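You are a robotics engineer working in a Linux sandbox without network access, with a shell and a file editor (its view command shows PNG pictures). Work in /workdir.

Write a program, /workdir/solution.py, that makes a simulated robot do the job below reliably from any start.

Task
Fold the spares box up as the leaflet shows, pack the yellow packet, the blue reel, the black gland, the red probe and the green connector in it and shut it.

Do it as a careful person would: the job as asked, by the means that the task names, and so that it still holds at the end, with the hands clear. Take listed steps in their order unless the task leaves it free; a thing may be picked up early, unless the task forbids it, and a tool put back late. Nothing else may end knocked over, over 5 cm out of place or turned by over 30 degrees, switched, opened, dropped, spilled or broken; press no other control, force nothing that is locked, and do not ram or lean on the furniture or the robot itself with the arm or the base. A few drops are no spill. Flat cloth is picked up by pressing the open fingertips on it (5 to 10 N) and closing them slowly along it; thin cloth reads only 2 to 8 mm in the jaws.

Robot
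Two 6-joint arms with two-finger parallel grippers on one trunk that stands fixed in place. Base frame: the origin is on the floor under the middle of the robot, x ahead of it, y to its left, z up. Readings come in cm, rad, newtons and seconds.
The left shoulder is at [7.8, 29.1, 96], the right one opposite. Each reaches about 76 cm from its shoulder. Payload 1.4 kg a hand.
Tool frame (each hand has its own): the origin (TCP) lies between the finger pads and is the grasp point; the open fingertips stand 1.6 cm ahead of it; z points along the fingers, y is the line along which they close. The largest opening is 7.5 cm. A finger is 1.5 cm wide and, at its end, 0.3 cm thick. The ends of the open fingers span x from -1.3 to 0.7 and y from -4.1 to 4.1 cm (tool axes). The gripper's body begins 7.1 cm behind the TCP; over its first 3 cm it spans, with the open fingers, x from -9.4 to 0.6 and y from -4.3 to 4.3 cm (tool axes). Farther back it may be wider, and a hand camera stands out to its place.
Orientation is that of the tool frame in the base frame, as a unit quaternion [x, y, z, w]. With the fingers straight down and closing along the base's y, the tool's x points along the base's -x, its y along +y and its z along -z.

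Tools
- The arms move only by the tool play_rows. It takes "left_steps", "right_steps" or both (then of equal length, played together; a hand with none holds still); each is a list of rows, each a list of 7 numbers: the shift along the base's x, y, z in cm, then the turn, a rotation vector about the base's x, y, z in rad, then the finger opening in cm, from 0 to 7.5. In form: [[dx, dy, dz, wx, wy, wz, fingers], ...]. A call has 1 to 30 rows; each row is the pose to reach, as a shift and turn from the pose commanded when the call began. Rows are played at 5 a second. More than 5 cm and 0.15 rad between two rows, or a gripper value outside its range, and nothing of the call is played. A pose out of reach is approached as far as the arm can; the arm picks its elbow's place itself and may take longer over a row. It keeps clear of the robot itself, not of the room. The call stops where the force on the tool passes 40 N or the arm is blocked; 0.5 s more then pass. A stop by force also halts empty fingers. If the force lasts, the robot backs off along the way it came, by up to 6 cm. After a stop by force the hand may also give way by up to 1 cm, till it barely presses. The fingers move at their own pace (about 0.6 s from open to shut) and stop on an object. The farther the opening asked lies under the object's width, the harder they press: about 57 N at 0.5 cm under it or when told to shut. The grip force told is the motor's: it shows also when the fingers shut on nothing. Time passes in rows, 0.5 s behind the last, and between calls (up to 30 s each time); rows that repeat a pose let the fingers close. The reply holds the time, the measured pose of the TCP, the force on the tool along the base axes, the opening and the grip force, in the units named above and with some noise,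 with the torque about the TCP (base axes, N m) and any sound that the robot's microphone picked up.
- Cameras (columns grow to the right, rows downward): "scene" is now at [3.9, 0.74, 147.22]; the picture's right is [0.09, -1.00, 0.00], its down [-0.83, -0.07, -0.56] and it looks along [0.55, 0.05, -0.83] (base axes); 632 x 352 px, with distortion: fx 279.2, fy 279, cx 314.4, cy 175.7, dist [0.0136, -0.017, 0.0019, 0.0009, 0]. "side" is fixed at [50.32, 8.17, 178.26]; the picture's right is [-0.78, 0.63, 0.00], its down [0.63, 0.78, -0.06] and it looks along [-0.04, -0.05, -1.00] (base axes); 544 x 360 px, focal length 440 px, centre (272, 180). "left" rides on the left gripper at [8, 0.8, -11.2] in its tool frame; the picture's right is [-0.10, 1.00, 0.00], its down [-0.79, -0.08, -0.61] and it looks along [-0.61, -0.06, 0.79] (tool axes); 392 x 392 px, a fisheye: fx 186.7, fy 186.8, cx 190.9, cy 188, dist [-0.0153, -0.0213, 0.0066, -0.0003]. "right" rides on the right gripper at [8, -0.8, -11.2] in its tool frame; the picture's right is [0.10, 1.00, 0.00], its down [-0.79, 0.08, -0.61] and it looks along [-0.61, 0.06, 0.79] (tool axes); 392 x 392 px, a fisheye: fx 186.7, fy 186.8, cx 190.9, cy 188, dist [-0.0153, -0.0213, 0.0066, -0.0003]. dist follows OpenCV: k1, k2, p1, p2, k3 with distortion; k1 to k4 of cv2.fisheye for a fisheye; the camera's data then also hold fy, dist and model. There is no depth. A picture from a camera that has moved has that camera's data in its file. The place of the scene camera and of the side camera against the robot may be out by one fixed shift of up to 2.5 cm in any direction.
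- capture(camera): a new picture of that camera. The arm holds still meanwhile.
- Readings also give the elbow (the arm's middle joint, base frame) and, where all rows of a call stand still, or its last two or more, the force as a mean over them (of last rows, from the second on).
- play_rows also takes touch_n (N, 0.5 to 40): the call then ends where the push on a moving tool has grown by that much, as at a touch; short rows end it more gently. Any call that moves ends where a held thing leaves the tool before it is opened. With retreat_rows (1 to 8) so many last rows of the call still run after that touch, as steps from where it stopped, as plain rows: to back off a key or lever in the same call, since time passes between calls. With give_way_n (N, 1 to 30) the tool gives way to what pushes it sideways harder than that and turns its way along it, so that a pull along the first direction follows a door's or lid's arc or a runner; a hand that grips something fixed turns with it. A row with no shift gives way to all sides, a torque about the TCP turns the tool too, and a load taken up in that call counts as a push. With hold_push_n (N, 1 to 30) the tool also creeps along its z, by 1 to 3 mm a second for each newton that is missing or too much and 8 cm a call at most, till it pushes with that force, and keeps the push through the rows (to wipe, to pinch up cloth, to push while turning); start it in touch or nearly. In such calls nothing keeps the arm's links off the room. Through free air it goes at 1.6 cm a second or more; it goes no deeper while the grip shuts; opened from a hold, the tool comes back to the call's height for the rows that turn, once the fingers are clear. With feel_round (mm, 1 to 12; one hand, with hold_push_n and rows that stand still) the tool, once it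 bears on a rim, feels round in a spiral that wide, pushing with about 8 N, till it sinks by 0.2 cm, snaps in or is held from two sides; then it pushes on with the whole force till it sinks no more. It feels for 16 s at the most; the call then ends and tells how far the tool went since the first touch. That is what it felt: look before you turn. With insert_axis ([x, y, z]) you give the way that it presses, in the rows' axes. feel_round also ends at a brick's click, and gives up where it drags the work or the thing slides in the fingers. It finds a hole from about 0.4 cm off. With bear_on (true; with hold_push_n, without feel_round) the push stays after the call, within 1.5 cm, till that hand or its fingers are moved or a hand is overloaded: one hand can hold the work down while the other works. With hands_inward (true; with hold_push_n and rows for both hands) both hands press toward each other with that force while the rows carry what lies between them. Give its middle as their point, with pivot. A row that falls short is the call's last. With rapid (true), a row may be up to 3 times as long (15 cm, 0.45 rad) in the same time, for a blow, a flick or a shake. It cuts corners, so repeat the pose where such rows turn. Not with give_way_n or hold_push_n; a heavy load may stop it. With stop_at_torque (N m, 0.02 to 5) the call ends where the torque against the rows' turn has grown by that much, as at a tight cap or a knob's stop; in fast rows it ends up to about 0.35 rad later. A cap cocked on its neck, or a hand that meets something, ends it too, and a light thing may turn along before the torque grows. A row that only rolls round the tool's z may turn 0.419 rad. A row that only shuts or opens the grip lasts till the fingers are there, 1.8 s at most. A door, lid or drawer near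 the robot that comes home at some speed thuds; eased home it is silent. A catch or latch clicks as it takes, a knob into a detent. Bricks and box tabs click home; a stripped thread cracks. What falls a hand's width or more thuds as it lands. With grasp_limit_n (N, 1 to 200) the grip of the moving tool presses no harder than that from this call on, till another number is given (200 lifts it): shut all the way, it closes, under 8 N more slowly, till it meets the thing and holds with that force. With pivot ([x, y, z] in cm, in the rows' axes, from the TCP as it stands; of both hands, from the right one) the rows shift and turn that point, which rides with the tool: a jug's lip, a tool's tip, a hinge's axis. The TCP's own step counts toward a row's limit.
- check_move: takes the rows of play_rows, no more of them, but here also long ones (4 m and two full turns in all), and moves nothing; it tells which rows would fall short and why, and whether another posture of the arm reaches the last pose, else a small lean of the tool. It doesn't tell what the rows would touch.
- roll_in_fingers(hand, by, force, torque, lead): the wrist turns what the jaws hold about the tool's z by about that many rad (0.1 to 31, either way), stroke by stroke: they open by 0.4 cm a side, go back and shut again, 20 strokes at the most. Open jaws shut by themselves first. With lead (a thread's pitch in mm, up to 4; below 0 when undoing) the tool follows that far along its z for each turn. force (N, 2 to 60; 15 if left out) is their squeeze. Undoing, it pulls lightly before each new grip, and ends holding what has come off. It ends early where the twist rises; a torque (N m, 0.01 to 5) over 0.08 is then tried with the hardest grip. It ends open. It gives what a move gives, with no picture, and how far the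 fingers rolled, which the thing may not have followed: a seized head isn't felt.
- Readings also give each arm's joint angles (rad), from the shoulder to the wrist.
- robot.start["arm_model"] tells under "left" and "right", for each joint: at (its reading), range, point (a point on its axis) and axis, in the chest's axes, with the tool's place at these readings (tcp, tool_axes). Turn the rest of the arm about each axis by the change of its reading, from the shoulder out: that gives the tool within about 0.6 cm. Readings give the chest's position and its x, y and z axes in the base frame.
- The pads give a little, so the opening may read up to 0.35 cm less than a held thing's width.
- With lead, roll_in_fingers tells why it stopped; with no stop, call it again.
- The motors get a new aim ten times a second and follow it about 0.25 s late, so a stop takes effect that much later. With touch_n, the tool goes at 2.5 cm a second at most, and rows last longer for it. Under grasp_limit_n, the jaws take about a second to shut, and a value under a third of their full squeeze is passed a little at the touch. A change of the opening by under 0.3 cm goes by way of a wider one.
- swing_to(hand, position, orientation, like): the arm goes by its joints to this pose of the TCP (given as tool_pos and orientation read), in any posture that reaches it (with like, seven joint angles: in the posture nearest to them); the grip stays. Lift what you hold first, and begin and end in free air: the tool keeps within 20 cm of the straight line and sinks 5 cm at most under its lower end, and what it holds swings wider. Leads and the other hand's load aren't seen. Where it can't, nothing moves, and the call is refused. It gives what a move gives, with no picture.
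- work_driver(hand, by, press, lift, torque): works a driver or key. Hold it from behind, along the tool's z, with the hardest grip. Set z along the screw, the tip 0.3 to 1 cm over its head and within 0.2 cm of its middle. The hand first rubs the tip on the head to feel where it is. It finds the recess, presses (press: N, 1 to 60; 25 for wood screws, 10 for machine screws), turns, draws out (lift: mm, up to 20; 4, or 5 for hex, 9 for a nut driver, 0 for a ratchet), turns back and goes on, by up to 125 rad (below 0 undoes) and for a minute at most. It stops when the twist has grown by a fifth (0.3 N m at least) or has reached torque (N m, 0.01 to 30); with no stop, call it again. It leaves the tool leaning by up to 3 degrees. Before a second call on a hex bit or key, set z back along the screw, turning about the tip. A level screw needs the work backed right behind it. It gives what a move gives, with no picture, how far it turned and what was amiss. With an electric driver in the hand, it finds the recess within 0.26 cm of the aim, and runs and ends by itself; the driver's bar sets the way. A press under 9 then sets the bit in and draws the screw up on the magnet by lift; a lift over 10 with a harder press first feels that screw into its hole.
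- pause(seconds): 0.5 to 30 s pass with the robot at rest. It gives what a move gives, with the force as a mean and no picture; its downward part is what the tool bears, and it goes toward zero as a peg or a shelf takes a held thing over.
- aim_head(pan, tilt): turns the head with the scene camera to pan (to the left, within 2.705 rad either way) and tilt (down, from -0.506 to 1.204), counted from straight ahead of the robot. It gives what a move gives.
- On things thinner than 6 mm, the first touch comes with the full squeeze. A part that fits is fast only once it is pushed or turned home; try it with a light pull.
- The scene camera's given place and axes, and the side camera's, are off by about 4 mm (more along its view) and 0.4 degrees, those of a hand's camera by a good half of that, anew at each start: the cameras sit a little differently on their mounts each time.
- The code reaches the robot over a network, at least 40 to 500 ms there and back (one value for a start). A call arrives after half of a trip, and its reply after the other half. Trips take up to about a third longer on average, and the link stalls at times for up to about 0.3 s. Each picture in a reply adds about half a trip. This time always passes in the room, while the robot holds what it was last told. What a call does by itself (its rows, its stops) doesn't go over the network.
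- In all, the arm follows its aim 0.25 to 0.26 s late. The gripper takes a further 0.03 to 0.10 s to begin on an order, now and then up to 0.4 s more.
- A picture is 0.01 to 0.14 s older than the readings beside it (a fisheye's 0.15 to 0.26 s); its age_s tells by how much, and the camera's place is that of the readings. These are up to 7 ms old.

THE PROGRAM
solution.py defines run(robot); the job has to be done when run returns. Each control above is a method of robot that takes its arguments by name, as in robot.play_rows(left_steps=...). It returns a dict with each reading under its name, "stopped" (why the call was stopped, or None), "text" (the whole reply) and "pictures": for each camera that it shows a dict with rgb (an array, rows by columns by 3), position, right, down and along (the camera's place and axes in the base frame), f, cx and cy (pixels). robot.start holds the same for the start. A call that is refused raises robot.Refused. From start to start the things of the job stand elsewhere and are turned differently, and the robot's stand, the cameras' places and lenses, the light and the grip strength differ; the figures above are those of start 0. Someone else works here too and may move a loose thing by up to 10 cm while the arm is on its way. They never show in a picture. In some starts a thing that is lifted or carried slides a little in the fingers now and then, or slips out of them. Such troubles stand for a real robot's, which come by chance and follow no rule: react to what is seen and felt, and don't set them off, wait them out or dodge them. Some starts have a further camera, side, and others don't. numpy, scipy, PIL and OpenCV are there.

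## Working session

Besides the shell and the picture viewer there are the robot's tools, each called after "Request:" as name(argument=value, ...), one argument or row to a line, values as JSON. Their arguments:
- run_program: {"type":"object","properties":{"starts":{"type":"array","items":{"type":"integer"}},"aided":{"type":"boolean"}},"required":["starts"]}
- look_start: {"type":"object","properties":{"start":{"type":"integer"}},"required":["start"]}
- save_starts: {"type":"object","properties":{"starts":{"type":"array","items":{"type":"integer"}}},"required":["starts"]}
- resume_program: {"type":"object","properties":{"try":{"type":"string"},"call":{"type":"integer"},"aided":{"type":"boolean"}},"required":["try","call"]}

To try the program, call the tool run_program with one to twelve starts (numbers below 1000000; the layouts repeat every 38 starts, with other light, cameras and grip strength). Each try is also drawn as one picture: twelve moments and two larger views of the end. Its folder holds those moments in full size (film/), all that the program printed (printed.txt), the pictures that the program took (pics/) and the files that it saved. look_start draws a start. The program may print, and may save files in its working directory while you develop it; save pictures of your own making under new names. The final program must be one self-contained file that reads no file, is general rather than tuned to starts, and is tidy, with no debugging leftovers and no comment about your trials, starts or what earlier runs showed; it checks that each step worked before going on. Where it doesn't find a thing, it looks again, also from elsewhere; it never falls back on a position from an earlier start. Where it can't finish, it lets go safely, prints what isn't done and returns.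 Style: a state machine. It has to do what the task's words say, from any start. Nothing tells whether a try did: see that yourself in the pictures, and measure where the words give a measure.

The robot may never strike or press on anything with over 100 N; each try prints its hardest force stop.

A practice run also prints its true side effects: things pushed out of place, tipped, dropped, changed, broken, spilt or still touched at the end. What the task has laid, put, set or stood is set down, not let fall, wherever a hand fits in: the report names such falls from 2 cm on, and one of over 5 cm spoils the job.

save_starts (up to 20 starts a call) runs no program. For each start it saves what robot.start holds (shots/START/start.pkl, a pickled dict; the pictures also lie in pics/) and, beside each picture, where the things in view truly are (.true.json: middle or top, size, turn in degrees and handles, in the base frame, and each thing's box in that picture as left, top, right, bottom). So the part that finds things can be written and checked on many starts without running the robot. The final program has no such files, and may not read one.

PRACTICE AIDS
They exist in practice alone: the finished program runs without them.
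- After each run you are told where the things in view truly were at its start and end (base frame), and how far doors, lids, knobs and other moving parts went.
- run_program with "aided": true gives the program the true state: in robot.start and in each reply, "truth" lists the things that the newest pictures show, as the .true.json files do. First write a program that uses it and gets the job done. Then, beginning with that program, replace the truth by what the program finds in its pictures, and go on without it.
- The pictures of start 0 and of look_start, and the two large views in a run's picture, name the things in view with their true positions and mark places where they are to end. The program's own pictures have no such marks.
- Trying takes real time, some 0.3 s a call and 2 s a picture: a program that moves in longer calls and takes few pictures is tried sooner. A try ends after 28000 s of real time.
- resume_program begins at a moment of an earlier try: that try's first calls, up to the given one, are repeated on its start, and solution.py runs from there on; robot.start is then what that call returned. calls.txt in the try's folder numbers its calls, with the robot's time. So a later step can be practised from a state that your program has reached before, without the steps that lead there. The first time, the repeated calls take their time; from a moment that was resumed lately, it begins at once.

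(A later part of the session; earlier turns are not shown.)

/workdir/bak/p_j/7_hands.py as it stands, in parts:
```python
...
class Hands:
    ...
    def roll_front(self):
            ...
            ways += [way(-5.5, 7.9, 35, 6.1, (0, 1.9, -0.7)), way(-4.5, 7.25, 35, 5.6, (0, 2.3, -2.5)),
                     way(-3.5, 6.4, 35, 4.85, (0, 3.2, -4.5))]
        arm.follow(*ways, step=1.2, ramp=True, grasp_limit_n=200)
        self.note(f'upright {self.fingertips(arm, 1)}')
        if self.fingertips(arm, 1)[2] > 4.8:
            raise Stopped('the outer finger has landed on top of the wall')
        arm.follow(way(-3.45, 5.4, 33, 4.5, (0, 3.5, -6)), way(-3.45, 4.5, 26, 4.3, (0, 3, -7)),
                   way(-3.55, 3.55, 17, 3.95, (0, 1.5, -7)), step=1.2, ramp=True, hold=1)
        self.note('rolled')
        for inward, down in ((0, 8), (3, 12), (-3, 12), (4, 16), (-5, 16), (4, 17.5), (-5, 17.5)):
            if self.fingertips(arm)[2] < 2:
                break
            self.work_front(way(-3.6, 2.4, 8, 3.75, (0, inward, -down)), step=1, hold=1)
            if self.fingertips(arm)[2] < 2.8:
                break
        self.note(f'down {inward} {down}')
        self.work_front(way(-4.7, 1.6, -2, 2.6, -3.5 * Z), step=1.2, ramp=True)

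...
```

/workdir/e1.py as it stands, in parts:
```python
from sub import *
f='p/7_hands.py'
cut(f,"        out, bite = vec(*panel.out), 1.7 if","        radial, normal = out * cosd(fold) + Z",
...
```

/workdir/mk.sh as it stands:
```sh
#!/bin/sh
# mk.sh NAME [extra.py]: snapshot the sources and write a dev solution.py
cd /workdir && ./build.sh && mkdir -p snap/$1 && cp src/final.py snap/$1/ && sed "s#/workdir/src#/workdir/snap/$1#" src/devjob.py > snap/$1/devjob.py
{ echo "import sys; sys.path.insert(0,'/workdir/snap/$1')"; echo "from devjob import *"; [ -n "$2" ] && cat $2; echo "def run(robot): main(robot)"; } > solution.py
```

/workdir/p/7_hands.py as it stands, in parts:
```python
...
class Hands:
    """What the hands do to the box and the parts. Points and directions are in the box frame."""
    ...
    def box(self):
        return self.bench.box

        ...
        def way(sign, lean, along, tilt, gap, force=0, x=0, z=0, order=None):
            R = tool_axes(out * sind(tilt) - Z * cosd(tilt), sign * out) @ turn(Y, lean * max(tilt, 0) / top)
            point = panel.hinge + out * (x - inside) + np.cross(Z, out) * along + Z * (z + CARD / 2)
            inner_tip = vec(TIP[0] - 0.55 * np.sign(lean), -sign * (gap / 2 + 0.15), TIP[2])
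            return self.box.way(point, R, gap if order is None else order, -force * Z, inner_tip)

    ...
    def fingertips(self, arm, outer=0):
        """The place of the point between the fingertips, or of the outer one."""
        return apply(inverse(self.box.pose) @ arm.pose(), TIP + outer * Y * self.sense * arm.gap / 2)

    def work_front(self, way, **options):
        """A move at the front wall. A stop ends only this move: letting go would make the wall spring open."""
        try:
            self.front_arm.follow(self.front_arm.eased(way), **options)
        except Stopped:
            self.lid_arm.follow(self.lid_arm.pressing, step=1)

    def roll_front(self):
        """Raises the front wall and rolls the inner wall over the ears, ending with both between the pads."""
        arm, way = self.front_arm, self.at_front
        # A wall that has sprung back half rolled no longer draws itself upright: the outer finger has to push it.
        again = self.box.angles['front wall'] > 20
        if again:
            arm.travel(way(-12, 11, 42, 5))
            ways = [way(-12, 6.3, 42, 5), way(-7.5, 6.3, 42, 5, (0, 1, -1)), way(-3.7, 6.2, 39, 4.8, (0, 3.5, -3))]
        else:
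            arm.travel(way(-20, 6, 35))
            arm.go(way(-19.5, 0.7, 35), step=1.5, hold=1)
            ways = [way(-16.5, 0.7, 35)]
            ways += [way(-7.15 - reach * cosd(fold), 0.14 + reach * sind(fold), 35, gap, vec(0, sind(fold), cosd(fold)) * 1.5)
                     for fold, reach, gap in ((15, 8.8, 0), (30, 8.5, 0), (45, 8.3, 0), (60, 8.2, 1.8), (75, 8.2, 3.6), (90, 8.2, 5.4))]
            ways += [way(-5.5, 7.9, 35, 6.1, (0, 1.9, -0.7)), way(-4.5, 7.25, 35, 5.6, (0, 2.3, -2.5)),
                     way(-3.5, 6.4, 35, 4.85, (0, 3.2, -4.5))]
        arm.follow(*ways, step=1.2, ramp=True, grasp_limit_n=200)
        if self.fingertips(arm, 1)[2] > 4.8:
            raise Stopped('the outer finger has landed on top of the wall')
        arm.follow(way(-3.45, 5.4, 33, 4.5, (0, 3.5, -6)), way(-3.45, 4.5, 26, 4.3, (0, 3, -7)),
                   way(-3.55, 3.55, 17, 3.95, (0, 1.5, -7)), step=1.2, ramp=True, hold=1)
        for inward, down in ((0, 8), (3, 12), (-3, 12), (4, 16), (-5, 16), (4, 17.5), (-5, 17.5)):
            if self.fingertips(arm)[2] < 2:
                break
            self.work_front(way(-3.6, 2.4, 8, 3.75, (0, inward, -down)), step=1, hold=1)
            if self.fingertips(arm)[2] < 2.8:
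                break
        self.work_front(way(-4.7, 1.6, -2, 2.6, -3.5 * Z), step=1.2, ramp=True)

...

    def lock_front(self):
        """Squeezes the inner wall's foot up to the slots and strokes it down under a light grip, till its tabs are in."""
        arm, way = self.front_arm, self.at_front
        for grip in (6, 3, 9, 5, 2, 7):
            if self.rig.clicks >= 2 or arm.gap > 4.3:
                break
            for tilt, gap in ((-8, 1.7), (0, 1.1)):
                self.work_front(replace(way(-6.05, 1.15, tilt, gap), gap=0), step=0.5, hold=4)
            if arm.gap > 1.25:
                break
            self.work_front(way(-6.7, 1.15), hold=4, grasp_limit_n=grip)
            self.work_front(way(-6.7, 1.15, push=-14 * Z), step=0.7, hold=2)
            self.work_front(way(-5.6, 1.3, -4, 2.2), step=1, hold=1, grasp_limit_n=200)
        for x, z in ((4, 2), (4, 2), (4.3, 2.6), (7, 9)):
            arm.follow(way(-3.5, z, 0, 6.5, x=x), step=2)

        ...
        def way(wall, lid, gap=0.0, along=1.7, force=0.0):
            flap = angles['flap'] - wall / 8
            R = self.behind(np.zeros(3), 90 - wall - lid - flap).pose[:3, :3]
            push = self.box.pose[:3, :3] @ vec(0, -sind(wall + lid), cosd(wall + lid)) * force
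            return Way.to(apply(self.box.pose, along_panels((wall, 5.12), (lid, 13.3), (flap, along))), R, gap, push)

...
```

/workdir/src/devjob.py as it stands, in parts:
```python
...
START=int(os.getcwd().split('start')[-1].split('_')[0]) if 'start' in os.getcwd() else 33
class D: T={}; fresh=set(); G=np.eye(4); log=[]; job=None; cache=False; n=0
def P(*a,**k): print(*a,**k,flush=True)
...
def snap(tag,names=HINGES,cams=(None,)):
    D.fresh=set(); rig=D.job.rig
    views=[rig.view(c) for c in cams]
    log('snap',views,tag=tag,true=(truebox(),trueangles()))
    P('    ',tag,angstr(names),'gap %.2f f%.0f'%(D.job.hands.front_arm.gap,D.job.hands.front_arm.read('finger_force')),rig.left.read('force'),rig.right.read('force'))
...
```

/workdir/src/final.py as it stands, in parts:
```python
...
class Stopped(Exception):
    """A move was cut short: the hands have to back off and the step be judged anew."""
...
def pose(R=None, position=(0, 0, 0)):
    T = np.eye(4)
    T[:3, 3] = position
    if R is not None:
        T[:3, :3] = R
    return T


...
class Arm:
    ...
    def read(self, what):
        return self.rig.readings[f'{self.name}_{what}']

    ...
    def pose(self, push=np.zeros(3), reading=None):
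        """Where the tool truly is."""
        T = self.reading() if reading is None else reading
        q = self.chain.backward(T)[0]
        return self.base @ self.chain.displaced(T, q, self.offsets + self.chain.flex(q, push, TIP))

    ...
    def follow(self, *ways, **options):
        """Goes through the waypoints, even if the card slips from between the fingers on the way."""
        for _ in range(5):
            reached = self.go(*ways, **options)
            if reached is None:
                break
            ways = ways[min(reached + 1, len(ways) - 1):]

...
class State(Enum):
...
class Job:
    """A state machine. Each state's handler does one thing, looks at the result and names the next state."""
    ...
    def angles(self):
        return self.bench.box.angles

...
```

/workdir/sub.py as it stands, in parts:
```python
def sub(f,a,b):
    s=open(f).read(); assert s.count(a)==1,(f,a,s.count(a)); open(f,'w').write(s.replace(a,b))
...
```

```bash
cd /workdir && grep -n "^def \|^class " p/4_see.py && sed -n '/^def measure/,$p' p/4_see.py; sed -n '/def working/,/def [a-v]/p' p/6_bench.py; sed -n '/def look/,/def working/p' p/6_bench.py | head -60; cat x5.py x6.py; ls cal | grep new | tr '\n' ' '
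```

```text
5:class View:
51:def sample(image, pixels):
58:def fill(view, edges, pixels):
66:def box_mask(view, box):
70:def crossings(view, edges):
80:class Outline:
93:def find_outline(view, box, reach):
119:def slopes(function, x, scales):
126:def improve(misfit, x, scales, tolerance, rounds=3):
141:def search_box(view, box, turns, within=np.inf):
163:def fit_box(views, box, reaches=(9, 5, 3), hinges=()):
183:def likeness(views, box):
200:def folds(name, box):
213:def measure(views, box, hoped):
def measure(views, box, hoped):
    """The box as the pictures show it and the share of its outline that fits, given how it was and the angles
    hoped for at the hinges that were worked on."""
    def best(boxes):
        return max(boxes, key=partial(likeness, views))

    guesses = [box, box.changed(None, hoped)][:1 + bool(hoped)]
    fits = [fit_box(views, guess) for guess in guesses]
    if max(share for _, share in fits) < 0.64:
        fits += [fit_box(views, search_box(views[0], guess, np.arange(-21, 22, 3), 11)) for guess in guesses]
    box = best(box for box, _ in fits)
    if box.angles['front wall'] > 78:
        # It may have sprung open again.
        box = best([box, *(box.changed(None, {'front wall': wall, 'wall top': 52, 'inner wall': 62}) for wall in (42, 52))])
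    for name in hoped:
        box = best([box, *(box.changed(None, angles) for angles in folds(name, box))])
    box, _ = fit_box(views, box, (4,))
    for step, name in product((4, 2), hoped):
        box = best(box.changed(None, {name: box.angles[name] + change}) for change in (0, -step, step))
    return fit_box(views, box, (3, 3), [name for name in hoped if box.angles[name] < 45])
    def working(self, hoped):
        """Wraps a piece of work on the box, which is measured afterwards."""
        self.hoped = hoped
        yield
        self.look()

    def spot(self, view, part, around, within):
def looking(eye, target, azimuth):
    """The waypoint that has the hand's camera at the eye and the target in sight."""
    R, sight = facing(azimuth), unit(target - eye)
    R = turn(np.cross(R @ SIGHT, sight), np.degrees(np.arccos(R @ SIGHT @ sight))) @ R
    return Way.to(eye, R, WIDE, at=CAMERA)


class Bench:
    """What is known of the table, the box and the parts, and the looking that finds it out."""

    # For the left arm, and mirrored for the right: where its camera is put for calibration and which way it faces.
    STATIONS = ((28, 20, 104, -20), (34, 32, 100, -75), (26, 2, 103, 0), (44, 26, 102, -110), (30, 0, 101, 25),
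                (39, 12, 103, -60), (22, 26, 98, -45), (40, 14, 106, 40), (28, -2, 101, -30), (40, 22, 101, -10),
                (34, 10, 98, -95), (24, 12, 96, 20))
    # Likewise for a search: where the camera is put, which spot it looks at and which way it faces.
    LOOKOUTS = (((33, 18, 104), (48, 26), 0), ((42, 22, 104), (62, 6), -35), ((36, 22, 102), (28, 0), -90),
                ((30, 36, 102), (34, 44), 30))

    def __init__(self, rig):
        self.rig = rig
        self.box = None
        self.hoped = {}     # the angles that the hinges being worked on should come to
        self.places = {}    # each part's pose on the table, with X along its length
        self.room = self.front_edge = self.left_edge = self.leaflet = None

    @property
    def sense(self):
        """1 if the box has its lid to the robot's right and its right side toward the robot, else -1."""
        return -np.sign(self.box.pose[0, 0])

    def park(self):
        self.rig.travel({arm: Way.to(vec(26, 44 * arm.side, 102), facing(20 * arm.side, 10)) for arm in self.rig.arms})

    def overview(self):
        """A picture from the head with the arms out of the way."""
        self.park()
        return self.rig.view()

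    def find_blank(self):
        for pan in (0, 0.4, -0.4):
            self.rig.take(self.rig.robot.aim_head(pan=pan, tilt=1.0))
            view = self.overview()
            box, share = fit_box([view], search_box(view, Box(table_pose(45, 0, 0)), np.arange(0, 360, 4)))
            if share > 0.5:
                self.box = box
                self.map_table(view)
                return view
        raise Stuck('the flat box is not to be seen')

    def map_table(self, view):
        """Finds the table's edges, the leaflet's foot and how much room there is round each spot, parts aside."""
        pixels, (x, y, _) = view.project(PLAN), np.moveaxis(PLAN, 2, 0)
        blank = cv2.dilate(sample(box_mask(view, self.box), pixels), np.ones((5, 5))) > 127
        bare = cv2.morphologyEx(sample(np.uint8(view.table) * 255, pixels), cv2.MORPH_OPEN, np.ones((3, 3))) > 127
        free = cv2.morphologyEx(np.uint8(bare | blank), cv2.MORPH_CLOSE, np.ones((3, 3)))
        labels = cv2.connectedComponents(free, connectivity=4)[1]
        free = labels == np.bincount(labels[blank]).argmax()
        ahead = np.abs(y[0]) < 32
        self.front_edge = np.percentile(np.where(free, x, 99).min(0)[ahead], 60)
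        self.left_edge = np.median(np.where(free, y, -99).max(1)[np.abs(x[:, 0] - self.front_edge - 20) < 15])
D.cache=True
def probe(robot,name):
    t0=[0]
    def rd(r): return '%.2f/%.0f'%(r[name+'_finger_gap'],r[name+'_finger_force'])
    def g(x,n=1,**k):
        r=robot.play_rows(**{name+'_steps':[[0,0,0,0,0,0,x]]*n},**k); d=r['clock']-t0[0]; t0[0]=r['clock']; return r,d
    W=np.mean([g(0,3,grasp_limit_n=200)[0][name+'_finger_gap'] for _ in range(4)]); P('W',round(W,3))
    def seq(*orders,n=1,pauses=2,**k):
        out=[]
        for x in orders:
            r,d=g(0 if x is None else float(W+x),n,**k); out.append('>%s (%.1fs) %s%s'%(x,d,rd(r),' STOP' if r['stopped'] else ''))
            if x is not None or k:
                for _ in range(pauses):
                    r=robot.pause(seconds=.5); t0[0]=r['clock']; out.append(rd(r))
        P(*out)
    for x in (-.45,-.35,-.25,-.15,-.05,0,.05,.05,.1,.15,.25,.35): seq(None,x)
    P('two steps')
    for x in (0,.05): seq(None,-.33,x)
    P('from open')
    for x in (.1,0,-.05,-.1,-.2): seq(.8,x,pauses=1)
    P('limit')
    for f in (8,12,20,30): g(float(W+.8),grasp_limit_n=200); seq(None,n=6,grasp_limit_n=f)
    for f in (20,10,5): seq(None,n=4,grasp_limit_n=200,pauses=0); seq(None,n=4,grasp_limit_n=f)
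def clear(s):
    part=PARTS[4]; arm=s.arms_for(part)[0]; h=s.hands
    grip,_=arm.choose(partial(h.grasp,part,s.bench.places[part]),product((0,180),(10,25)),1)
    above,way=h.grasp(part,s.bench.places[part],*grip); arm.travel(above); arm.settle(way.moved(3*Z)); arm.go(way,step=1.2)
    probe(s.rig.robot,arm.name); return State.DONE
Job.clear=clear
D.cache=True
F=('front wall','wall top','inner wall','left side','right side','left front ear','right front ear')
def note(s,tag):
    if tag.split()[0] in ('rolled','down','squeezed','relaxed','pressed','eased','let'): snap(tag+' '+str(s.fingertips(s.front_arm)),F,cams=(None,))
Hands.note=note
Job.wings=lambda s: State.DONE
new_0.pkl new_1.pkl new_10.pkl new_104.pkl new_105.pkl new_11.pkl new_12.pkl new_129.pkl new_13.pkl new_14.pkl new_140.pkl new_15.pkl new_16.pkl new_17.pkl new_18.pkl new_19.pkl new_2.pkl new_20.pkl new_21.pkl new_22.pkl new_23.pkl new_24.pkl new_25.pkl new_26.pkl new_27.pkl new_28.pkl new_29.pkl new_3.pkl new_30.pkl new_31.pkl new_32.pkl new_33.pkl new_34.pkl new_35.pkl new_36.pkl new_37.pkl new_39.pkl new_4.pkl new_44.pkl new_5.pkl new_50.pkl new_52.pkl new_54.pkl new_58.pkl new_6.pkl new_65.pkl new_66.pkl new_67.pkl new_68.pkl new_7.pkl new_71.pkl new_74.pkl new_76.pkl new_77.pkl new_78.pkl new_79.pkl new_8.pkl new_80.pkl new_84.pkl new_85.pkl new_9.pkl new_92.pkl new_97.pkl 
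```

```bash
cd /workdir && sed -n 183,212p p/4_see.py; cat sub.py; cat fk.sh; cat > q35.py <<'E'
import glob,re
# sequence of play_rows durations between the last ear look and the first look after it
for d in sorted(glob.glob('runs/07[2567]_start*')):
    calls=[l.split() for l in open(d+'/calls.txt')]
    T=[float(c[1]) for c in calls]; K=[c[3] for c in calls]
    segs=[];cur=[]
    for i in range(1,len(T)):
        if K[i]=='capture':
            if cur: segs.append(cur); cur=[]
        else: cur.append((K[i],T[i]-T[i-1]))
    ps=[i for i,s in enumerate(segs) if any(k=='pause' and t>6.5 for k,t in s)]
    side=[i for i in ps if any(k=='pause' and 8<t<9.5 for k,t in segs[i])]
    # first long run of segments without pause after the sides
    a=next((p for p,q in zip(ps,ps[1:]+[len(segs)]) if q-p>4),None)
    print(d[5:],' '.join('%d/%.0f'%(len(s),sum(t for _,t in s)) for s in segs[a+1:a+8]))
E
python3 q35.py
```

```text
def likeness(views, box):
    """How well the pictures show this box: its cut edges as steps or dark lines, card within and table without."""
    edges, total = box.place(FEW_EDGES), 0
    for view in views:
        pixels, ahead = view.project(np.array([edges.point, edges.point + 0.05 * edges.along]))
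        across = unit(ahead - pixels)[:, ::-1] * (1, -1)
        line = pixels[:, None] + across[:, None] * vec(-2.2, -1, 0, 1, 2.2)[:, None]
        shade, hue, card = sample(view.cues, line).T
        covered = sample(fill(view, edges, pixels), line[:, ::4]).T / 127.5 - 1
        step = np.hypot((shade[3] - shade[1]) / 0.1, (hue[3] - hue[1]) / 0.04)
        strength = np.minimum(np.maximum(step, (shade[::4].min(0) - shade[2]) / 0.055), 3)
        seen = strength / (1 + strength) - 0.45
        seen = np.where(edges.cut, seen, 0.15 * np.maximum(seen, 0)) * ~box.hides(edges.point, view.pose[:3, 3], edges.panel)
        total += (seen + 0.5 * np.minimum(covered * card[::4], 0).sum(0)) @ (shade.max(0) > -0.95)
    return total


def folds(name, box):
    """The angles that a hinge may have, with those of the hinges that are judged along with it."""
    if name == 'front wall':
        return [{name: wall, 'wall top': 0.46 * roll, 'inner wall': 0.54 * roll}
                for wall in np.linspace(0, 90, 13) for roll in range(12, 181, 7) if roll < 60 + 1.5 * wall]
    if name == 'back wall':
        return [{name: wall, 'lid': slope - wall}
                for wall in range(0, 89, 8) for slope in range(0, 186, 3) if -6 < slope - wall < min(100, 1.2 * wall + 15)]
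    if ears := [ear for ear in HINGES if PANELS[ear].parent == name and 'ear' in ear and box.angles[ear] < 20]:
        return [{name: angle} | dict.fromkeys(ears, bend) for angle in range(0, 110, 4) for bend in (0, -14, -28, -42)]
    return [{name: angle} for angle in range(-60 if 'ear' in name else 0, 110, 4) if name not in ('inner wall', 'lid')]


def sub(f,a,b):
    s=open(f).read(); assert s.count(a)==1,(f,a,s.count(a)); open(f,'w').write(s.replace(a,b))
def cut(f,a,b,new):
    s=open(f).read(); i=s.index(a); j=s.index(b,i) if b else len(s); open(f,'w').write(s[:i]+new+s[j:])
#!/bin/sh
python3 fake.py "$@" 2>&1 | grep -v 'rise leave\|^pinch_up\|^fold_ear' | grep '===\|margin\|drag\|draw_\|END\|Stopped\|Error\|<.* -[0-9.]*>\|<.* 0\.[0-8]>' | cut -c1-100 | awk '{printf "%s%s", (/===/?"\n":" | "), $0}' | tr -s ' '
072_start124 10/23 18/50 18/54 21/52 14/41 14/39 21/44
072_start125 10/25 23/56 23/58 30/66 14/40 14/40 22/49
072_start129 10/24 23/56 22/56 21/52 16/29 12/23 13/24
072_start131 10/24 18/50 22/60 21/53 21/48 21/46 17/41
072_start132 10/26 18/54 25/63 47/112 10/29 14/42 14/41
072_start137 10/24 19/49 18/53 22/52 21/46 21/46 14/38
072_start138 10/24 18/48 25/61 21/52 15/40 13/34 12/23
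072_start139 10/27 19/56 18/58 21/55 17/46 13/38 16/31
072_start140 10/25 16/46 20/55 22/51 21/45 21/45 21/45
072_start150 10/25 22/57 17/54 22/55 20/47 8/23 17/42
075_start190 10/24 21/50 19/52 21/50 17/41 14/37 16/39
075_start191 10/24 22/52 16/48 21/50 21/45 21/44 13/33
075_start192 10/25 16/46 18/52 21/51 14/39 14/37 15/36
075_start193 10/26 20/55 22/60 26/63 15/42 21/49 14/40
075_start194 10/23 16/45 20/54 21/50 14/39 14/38 15/39
075_start195 10/24 16/50 17/57 46/110 8/25 14/41 14/40
075_start196 10/25 18/52 19/57 21/53 15/43 23/50 14/39
075_start197 10/24 18/48 18/53 10/22 21/50 14/38 14/37
075_start198 10/24 17/47 18/50 22/50 21/46 20/40 18/40
075_start199 10/24 20/51 19/54 22/51 14/38 22/46 14/37
076_start200 10/27 18/56 18/62 21/61 15/46 13/39 12/28
076_start201 10/27 19/55 18/60 21/57 16/44 21/52 21/51
076_start202 10/28 20/57 17/57 23/59 14/42 15/43 15/44
076_start203 10/28 17/53 18/56 26/66 14/43 14/43 14/42
076_start204 10/24 17/46 17/49 52/106 9/24 14/38 14/37
076_start205 10/23 24/54 22/54 21/49 13/25 15/26 13/25
076_start206 10/27 18/55 22/63 1/3 9/19
076_start207 10/25 17/50 21/58 21/52 21/47 14/38 12/24
076_start208 10/26 23/58 18/54 21/56 14/42 12/35 19/34
076_start209 10/26 21/56 21/59 22/57 14/42 14/40 14/43
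077_start210 10/25 18/48 19/54 21/50 17/41 24/48 14/35
077_start211 10/24 20/50 18/52 31/64 14/38 14/38 14/37
077_start212 10/25 17/48 20/55 27/59 21/47 14/38 14/39
077_start213 10/26 17/49 23/61 33/74 14/40 21/47 14/39
077_start214 10/27 19/54 18/57 24/61 21/51 14/41 20/46
077_start215 10/25 18/51 23/63 21/52 14/40 13/35 12/25
077_start216 10/25 20/50 19/56 21/52 23/49 17/41 14/38
077_start217 10/22 19/49 20/55 21/49 14/38 13/33 16/26
077_start218 10/25 18/52 19/58 12/36 16/41 16/40 10/24
077_start219 10/28 18/57 11/36 19/61 27/68 14/44 14/43
```

```bash
cd /workdir && python3 - <<'E'
from sub import *
f='p/7_hands.py'
sub(f,"""        again = self.box.angles['front wall'] > 20
        if again:
""","""        if sum(self.box.angles[name] for name in ('front wall', 'wall top', 'inner wall')) > 102:
""")
sub(f,"""        if self.fingertips(arm, 1)[2] > 4.8:
            raise Stopped('the outer finger has landed on top of the wall')
""","""        for z in (6, 5.5):
            if self.fingertips(arm, 1)[2] > 4.6:
                # The outer fingertip may be on top of the wall: the fingers open and take it again, lower down.
                arm.follow(way(-4, z + 0.5, 35, 6.1, (0, 2.3, -3.5)), way(-3.7, z, 35, 5.9, (0, 2.5, -5.5)),
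                           way(-3.5, z, 35, 4.85, (0, 3.2, -5.5)), step=1.2, ramp=True)
        if self.fingertips(arm, 1)[2] > 4.8:
            raise Stopped('the outer finger stays on top of the wall')
""")
E
cat > x9.py <<'E'
import inspect,textwrap
D.cache=True
F=('front wall','wall top','inner wall','left side','right side')
PLAIN=START>125
D.k=0
def note(s,tag):
    a=s.front_arm; snap('%s o%s i%s'%(tag,s.fingertips(a,1)[1:],s.fingertips(a,-1)[1:]),F)
Hands.note=note
txt=open(final.__file__).read()
def source(name):
    i=txt.index('    def %s('%name); return textwrap.dedent(txt[i:txt.index('\n    def ',i+5)])
src=source('roll_front')
a="    arm.follow(*ways, step=1.2, ramp=True, grasp_limit_n=200)\n"
assert a in src
src=src.replace(a,"""    D.k+=1; P('roll_front',D.k,len(ways))
    if not PLAIN and D.k==1+START%2 and len(ways)>5:
        ways[-3:]=[replace(w,pose=pose(None,Z*h)@w.pose) for w,h in zip(ways[-3:],(.2,.8,1.6))]
"""+a+"""    self.note('arc')
    if not PLAIN and D.k==1 and START%2: raise Stopped('test')
""")
a="    if self.fingertips(arm, 1)[2] > 4.8:\n"
src=src.replace(a,"            self.note('regrip')\n"+a)
a="    for inward, down in"
src=src.replace(a,"    self.note('rolled')\n"+a)+"    self.note('down')\n"
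exec(src); Hands.roll_front=roll_front
src=source('lock_front')
src=src.replace("if self.rig.clicks >= 2 or","if (not PLAIN and START%2==0 and D.k==1) or self.rig.clicks >= 2 or")
a="        self.work_front(way(-5.6, 1.3"
src=src.replace(a,"        self.note('stroked')\n"+a)
exec(src); Hands.lock_front=lock_front
Job.wings=lambda s: State.DONE
E
./mk.sh o x9.py && X=x9.py python3 fake.py 14 2>&1 | tail -20
```

```text
drag 
fold_ear right left back ear
   <right (30, 12, 0, 0) 1.5>
fold_ear right right back ear
   <right (30, 12, 0, 0) 2.4>
fold_ear left left front ear
   <left (30, 12, 0, 0) 1.5>
fold_ear left right front ear
   <left (30, 12, 0, 0) 2.4>
roll_front 1 10
recover
roll_front 2 10
roll_front 3 10
roll_front 4 10
roll_front 5 10
roll_front 6 10
roll_front 7 10
Stopped because rolling over the front wall failed. Not done: rolling over the front wall, folding in the wings and the flap, raising the lid, packing the parts, shutting the box.
Not packed: yellow packet, blue reel, black gland, red probe, green connector.
END FRONT 1132 s cpu 5
```

```bash
cd /workdir && cat fake.py | cut -c1-260
```

```text
"offline dry run: kinematic robot, scripted box"
import sys,runpy,os; sys.path.insert(0,'/workdir/src')
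import tools, devjob
from devjob import *
class Fake:
    class Refused(Exception): pass
    def __init__(s,n):
        s.start=tools.start(n); s.st={k:v for k,v in s.start.items() if k!='pictures'}; s.T=T=tools.truth(n)
        for k in TN.values(): T[k]=dict(name=k,now=0,pivot=[0,0,0],centre=[0,0,0])
        s.st['truth']=list(T.values()); s.start['truth']=s.st['truth']
    def reply(s,**k): s.st['clock']+=.4; return dict(s.st,stopped=None,text='',**k)
    limit=0
    def play_rows(s,**kw):
        s.limit=kw.get('grasp_limit_n',s.limit)
        for h in ('left','right'):
            rows=kw.get(h+'_steps')
            if rows:
                a=np.array([[0]*7]+rows); assert len(rows)<=30 and np.linalg.norm(np.diff(a[:,:3],axis=0),axis=1).max()<5.01
                r=rows[-1]; s.st[h+'_tool_pos']=list(np.array(s.st[h+'_tool_pos'])+r[:3]); s.st[h+'_finger_gap']=max(r[6],4.2 if s.limit==30 else .85)
                s.st[h+'_orientation']=list((Rotation.from_rotvec(r[3:6])*Rotation.from_quat(s.st[h+'_orientation'])).as_quat()); n=len(rows)
        s.st['clock']+=n/5+.5; return s.reply()
    def capture(s,camera): return s.reply(pictures={camera:s.start['pictures'].get(camera)})
    def pause(s,seconds): s.st['clock']+=seconds; return s.reply()
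    def swing_to(s,hand,position,orientation,like=None): s.st[hand+'_tool_pos']=position; s.st[hand+'_orientation']=orientation; return s.reply()
    def aim_head(s,**k): return s.reply()
def setang(**k):
    for h,v in k.items(): f.T[TN[h]]['now']=v
def after(name,fn):
    o=getattr(Hands,name)
    def g(s,*a): r=o(s,*a); fn(s,*a); return r
    setattr(Hands,name,g)
devjob.log=lambda *a,**k:None; Rig.move=devjob._move
after('drag',lambda s,G:f.T['spares box'].update(centre=[*G[:2,3],72.1],yaw=bearing(G[:,0])))
after('pinch_up',lambda s,a,n,t,k:setang(**{n:t+25}))
after('push_over',lambda s,a,n,*r:setang(**{n:53 if n=='flap' else 88}))
after('pinch_over',lambda s,a,n:setang(**{n:102}))
after('fold_ear',lambda s,a,n:setang(**{n:92}))
after('lock_front',lambda s:setattr(s.rig,'clicks',2) or setang(**{'front wall':90,'wall top':90,'inner wall':90}))
after('lift_lid',lambda s:setang(**{'back wall':18,'lid':5})); after('raise_lid',lambda s:setang(**{'back wall':35,'lid':8})); after('tuck_flap',lambda s,*a:setang(**{'back wall':90,'lid':90}))
after('pick',lambda s,a,p,r:setattr(f,'held',(p,r)))
def placed(s,a,w):
    t=f.T[f.held[0].name]; t.update(centre=list(w.point),yaw=bearing(w.pose[:,1])-90-f.held[1][0]-90*(t['size'][0]<t['size'][1])); P('    at',w.point[:2])
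after('put',placed); after('draw_closer',lambda s,a,p:f.T[p.name]['centre'].__setitem__(0,f.T[p.name]['centre'][0]-8))
def cal(s,ov):
    middle=apply(s.box.pose,(0,6,0)); shift=np.clip(middle - (44, -2, TABLE), (-2, -12, 0), (4, 4, 0))
    P('table',s.front_edge,s.left_edge,s.leaflet,'stations',[sum(any(arm.margin([looking(vec(x,y*arm.side,z)+k*shift,middle,az*arm.side)])>.7 for k in (1,0)) for x,y,z,az in s.STATIONS) for arm in s.rig.arms],
      [sum(arm.margin([looking(vec(*e)*(1,arm.side,1),vec(*t,TABLE)*(1,arm.side,1),az*arm.side)])>1 for e,t,az in s.LOOKOUTS) for arm in s.rig.arms]); return True
Bench.calibrate=cal
def fb(s):
    v=View(f.start['pictures']['scene'],None); s.box=fit_box([v],Box(truebox()))[0]; d=truebox()[:3,3]-s.box.pose[:3,3]; v.pose=pose(None,d)@v.pose; s.box=Box(truebox()); _mt(s,v)
    Q=np.array([f.T[p.name]['centre'] for p in PARTS]); s.left_edge=max(s.left_edge,31,Q[:,1].max()+3); s.rig.shelf=vec(s.front_edge+24,s.left_edge+1)
    y=s.rig.horizon[0]; far=np.where(abs(y)<22,s.leaflet,85)
    for q in Q:
        if q[0]>s.leaflet-3: far[abs(y-q[1])<10]=99
    s.rig.horizon=y,far; x,y=PLAN[...,0],PLAN[...,1]
    s.room=np.min([x-s.front_edge,s.left_edge-y,y-(s.left_edge-97),np.maximum(s.leaflet-x,abs(y)-22)],0); s.overview(); return v
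_mt=Bench.map_table; Bench.map_table=lambda s,v:None; Bench.find_blank=fb; Rig.view=lambda s,a=None:None
def fp(s,parts):
    s.overview()
    for p in parts: s.places[p]=trueplace(p)
Bench.find_parts=fp; Bench.locate=lambda s,p,a:True
_go=Rig.move
def mv(s,paths,*a,**k):
    for arm,p in paths.items():
        p=[w for w in p if w.pose is not None]
        if p:
            t=arm.trim; arm.trim=np.zeros(6); m=arm.margin(p); arm.trim=t
            if m<.3: P('      margin',arm.name,'%.1f'%m,*[f.name for f in traceback.extract_stack()[-7:-1] if f.name not in ('g','go','run','working','__exit__')])
    return _go(s,paths,*a,**k)
Rig.move=mv
def look(s): s.watch(); s.box=Box(truebox(),trueangles())
Bench.look=look
if os.environ.get('X'): snap=lambda *a,**k:None; exec(open(os.environ['X']).read())
for n in map(int,sys.argv[1:]):
    P('=== start',n); f=Fake(n); D.T={x['name']:x for x in f.start['truth']}; t=time.process_time(); D.job=Job(f); D.job.run(); P('END',D.job.step.name,'%.0f s cpu %.0f'%(f.st['clock'],time.process_time()-t))
```

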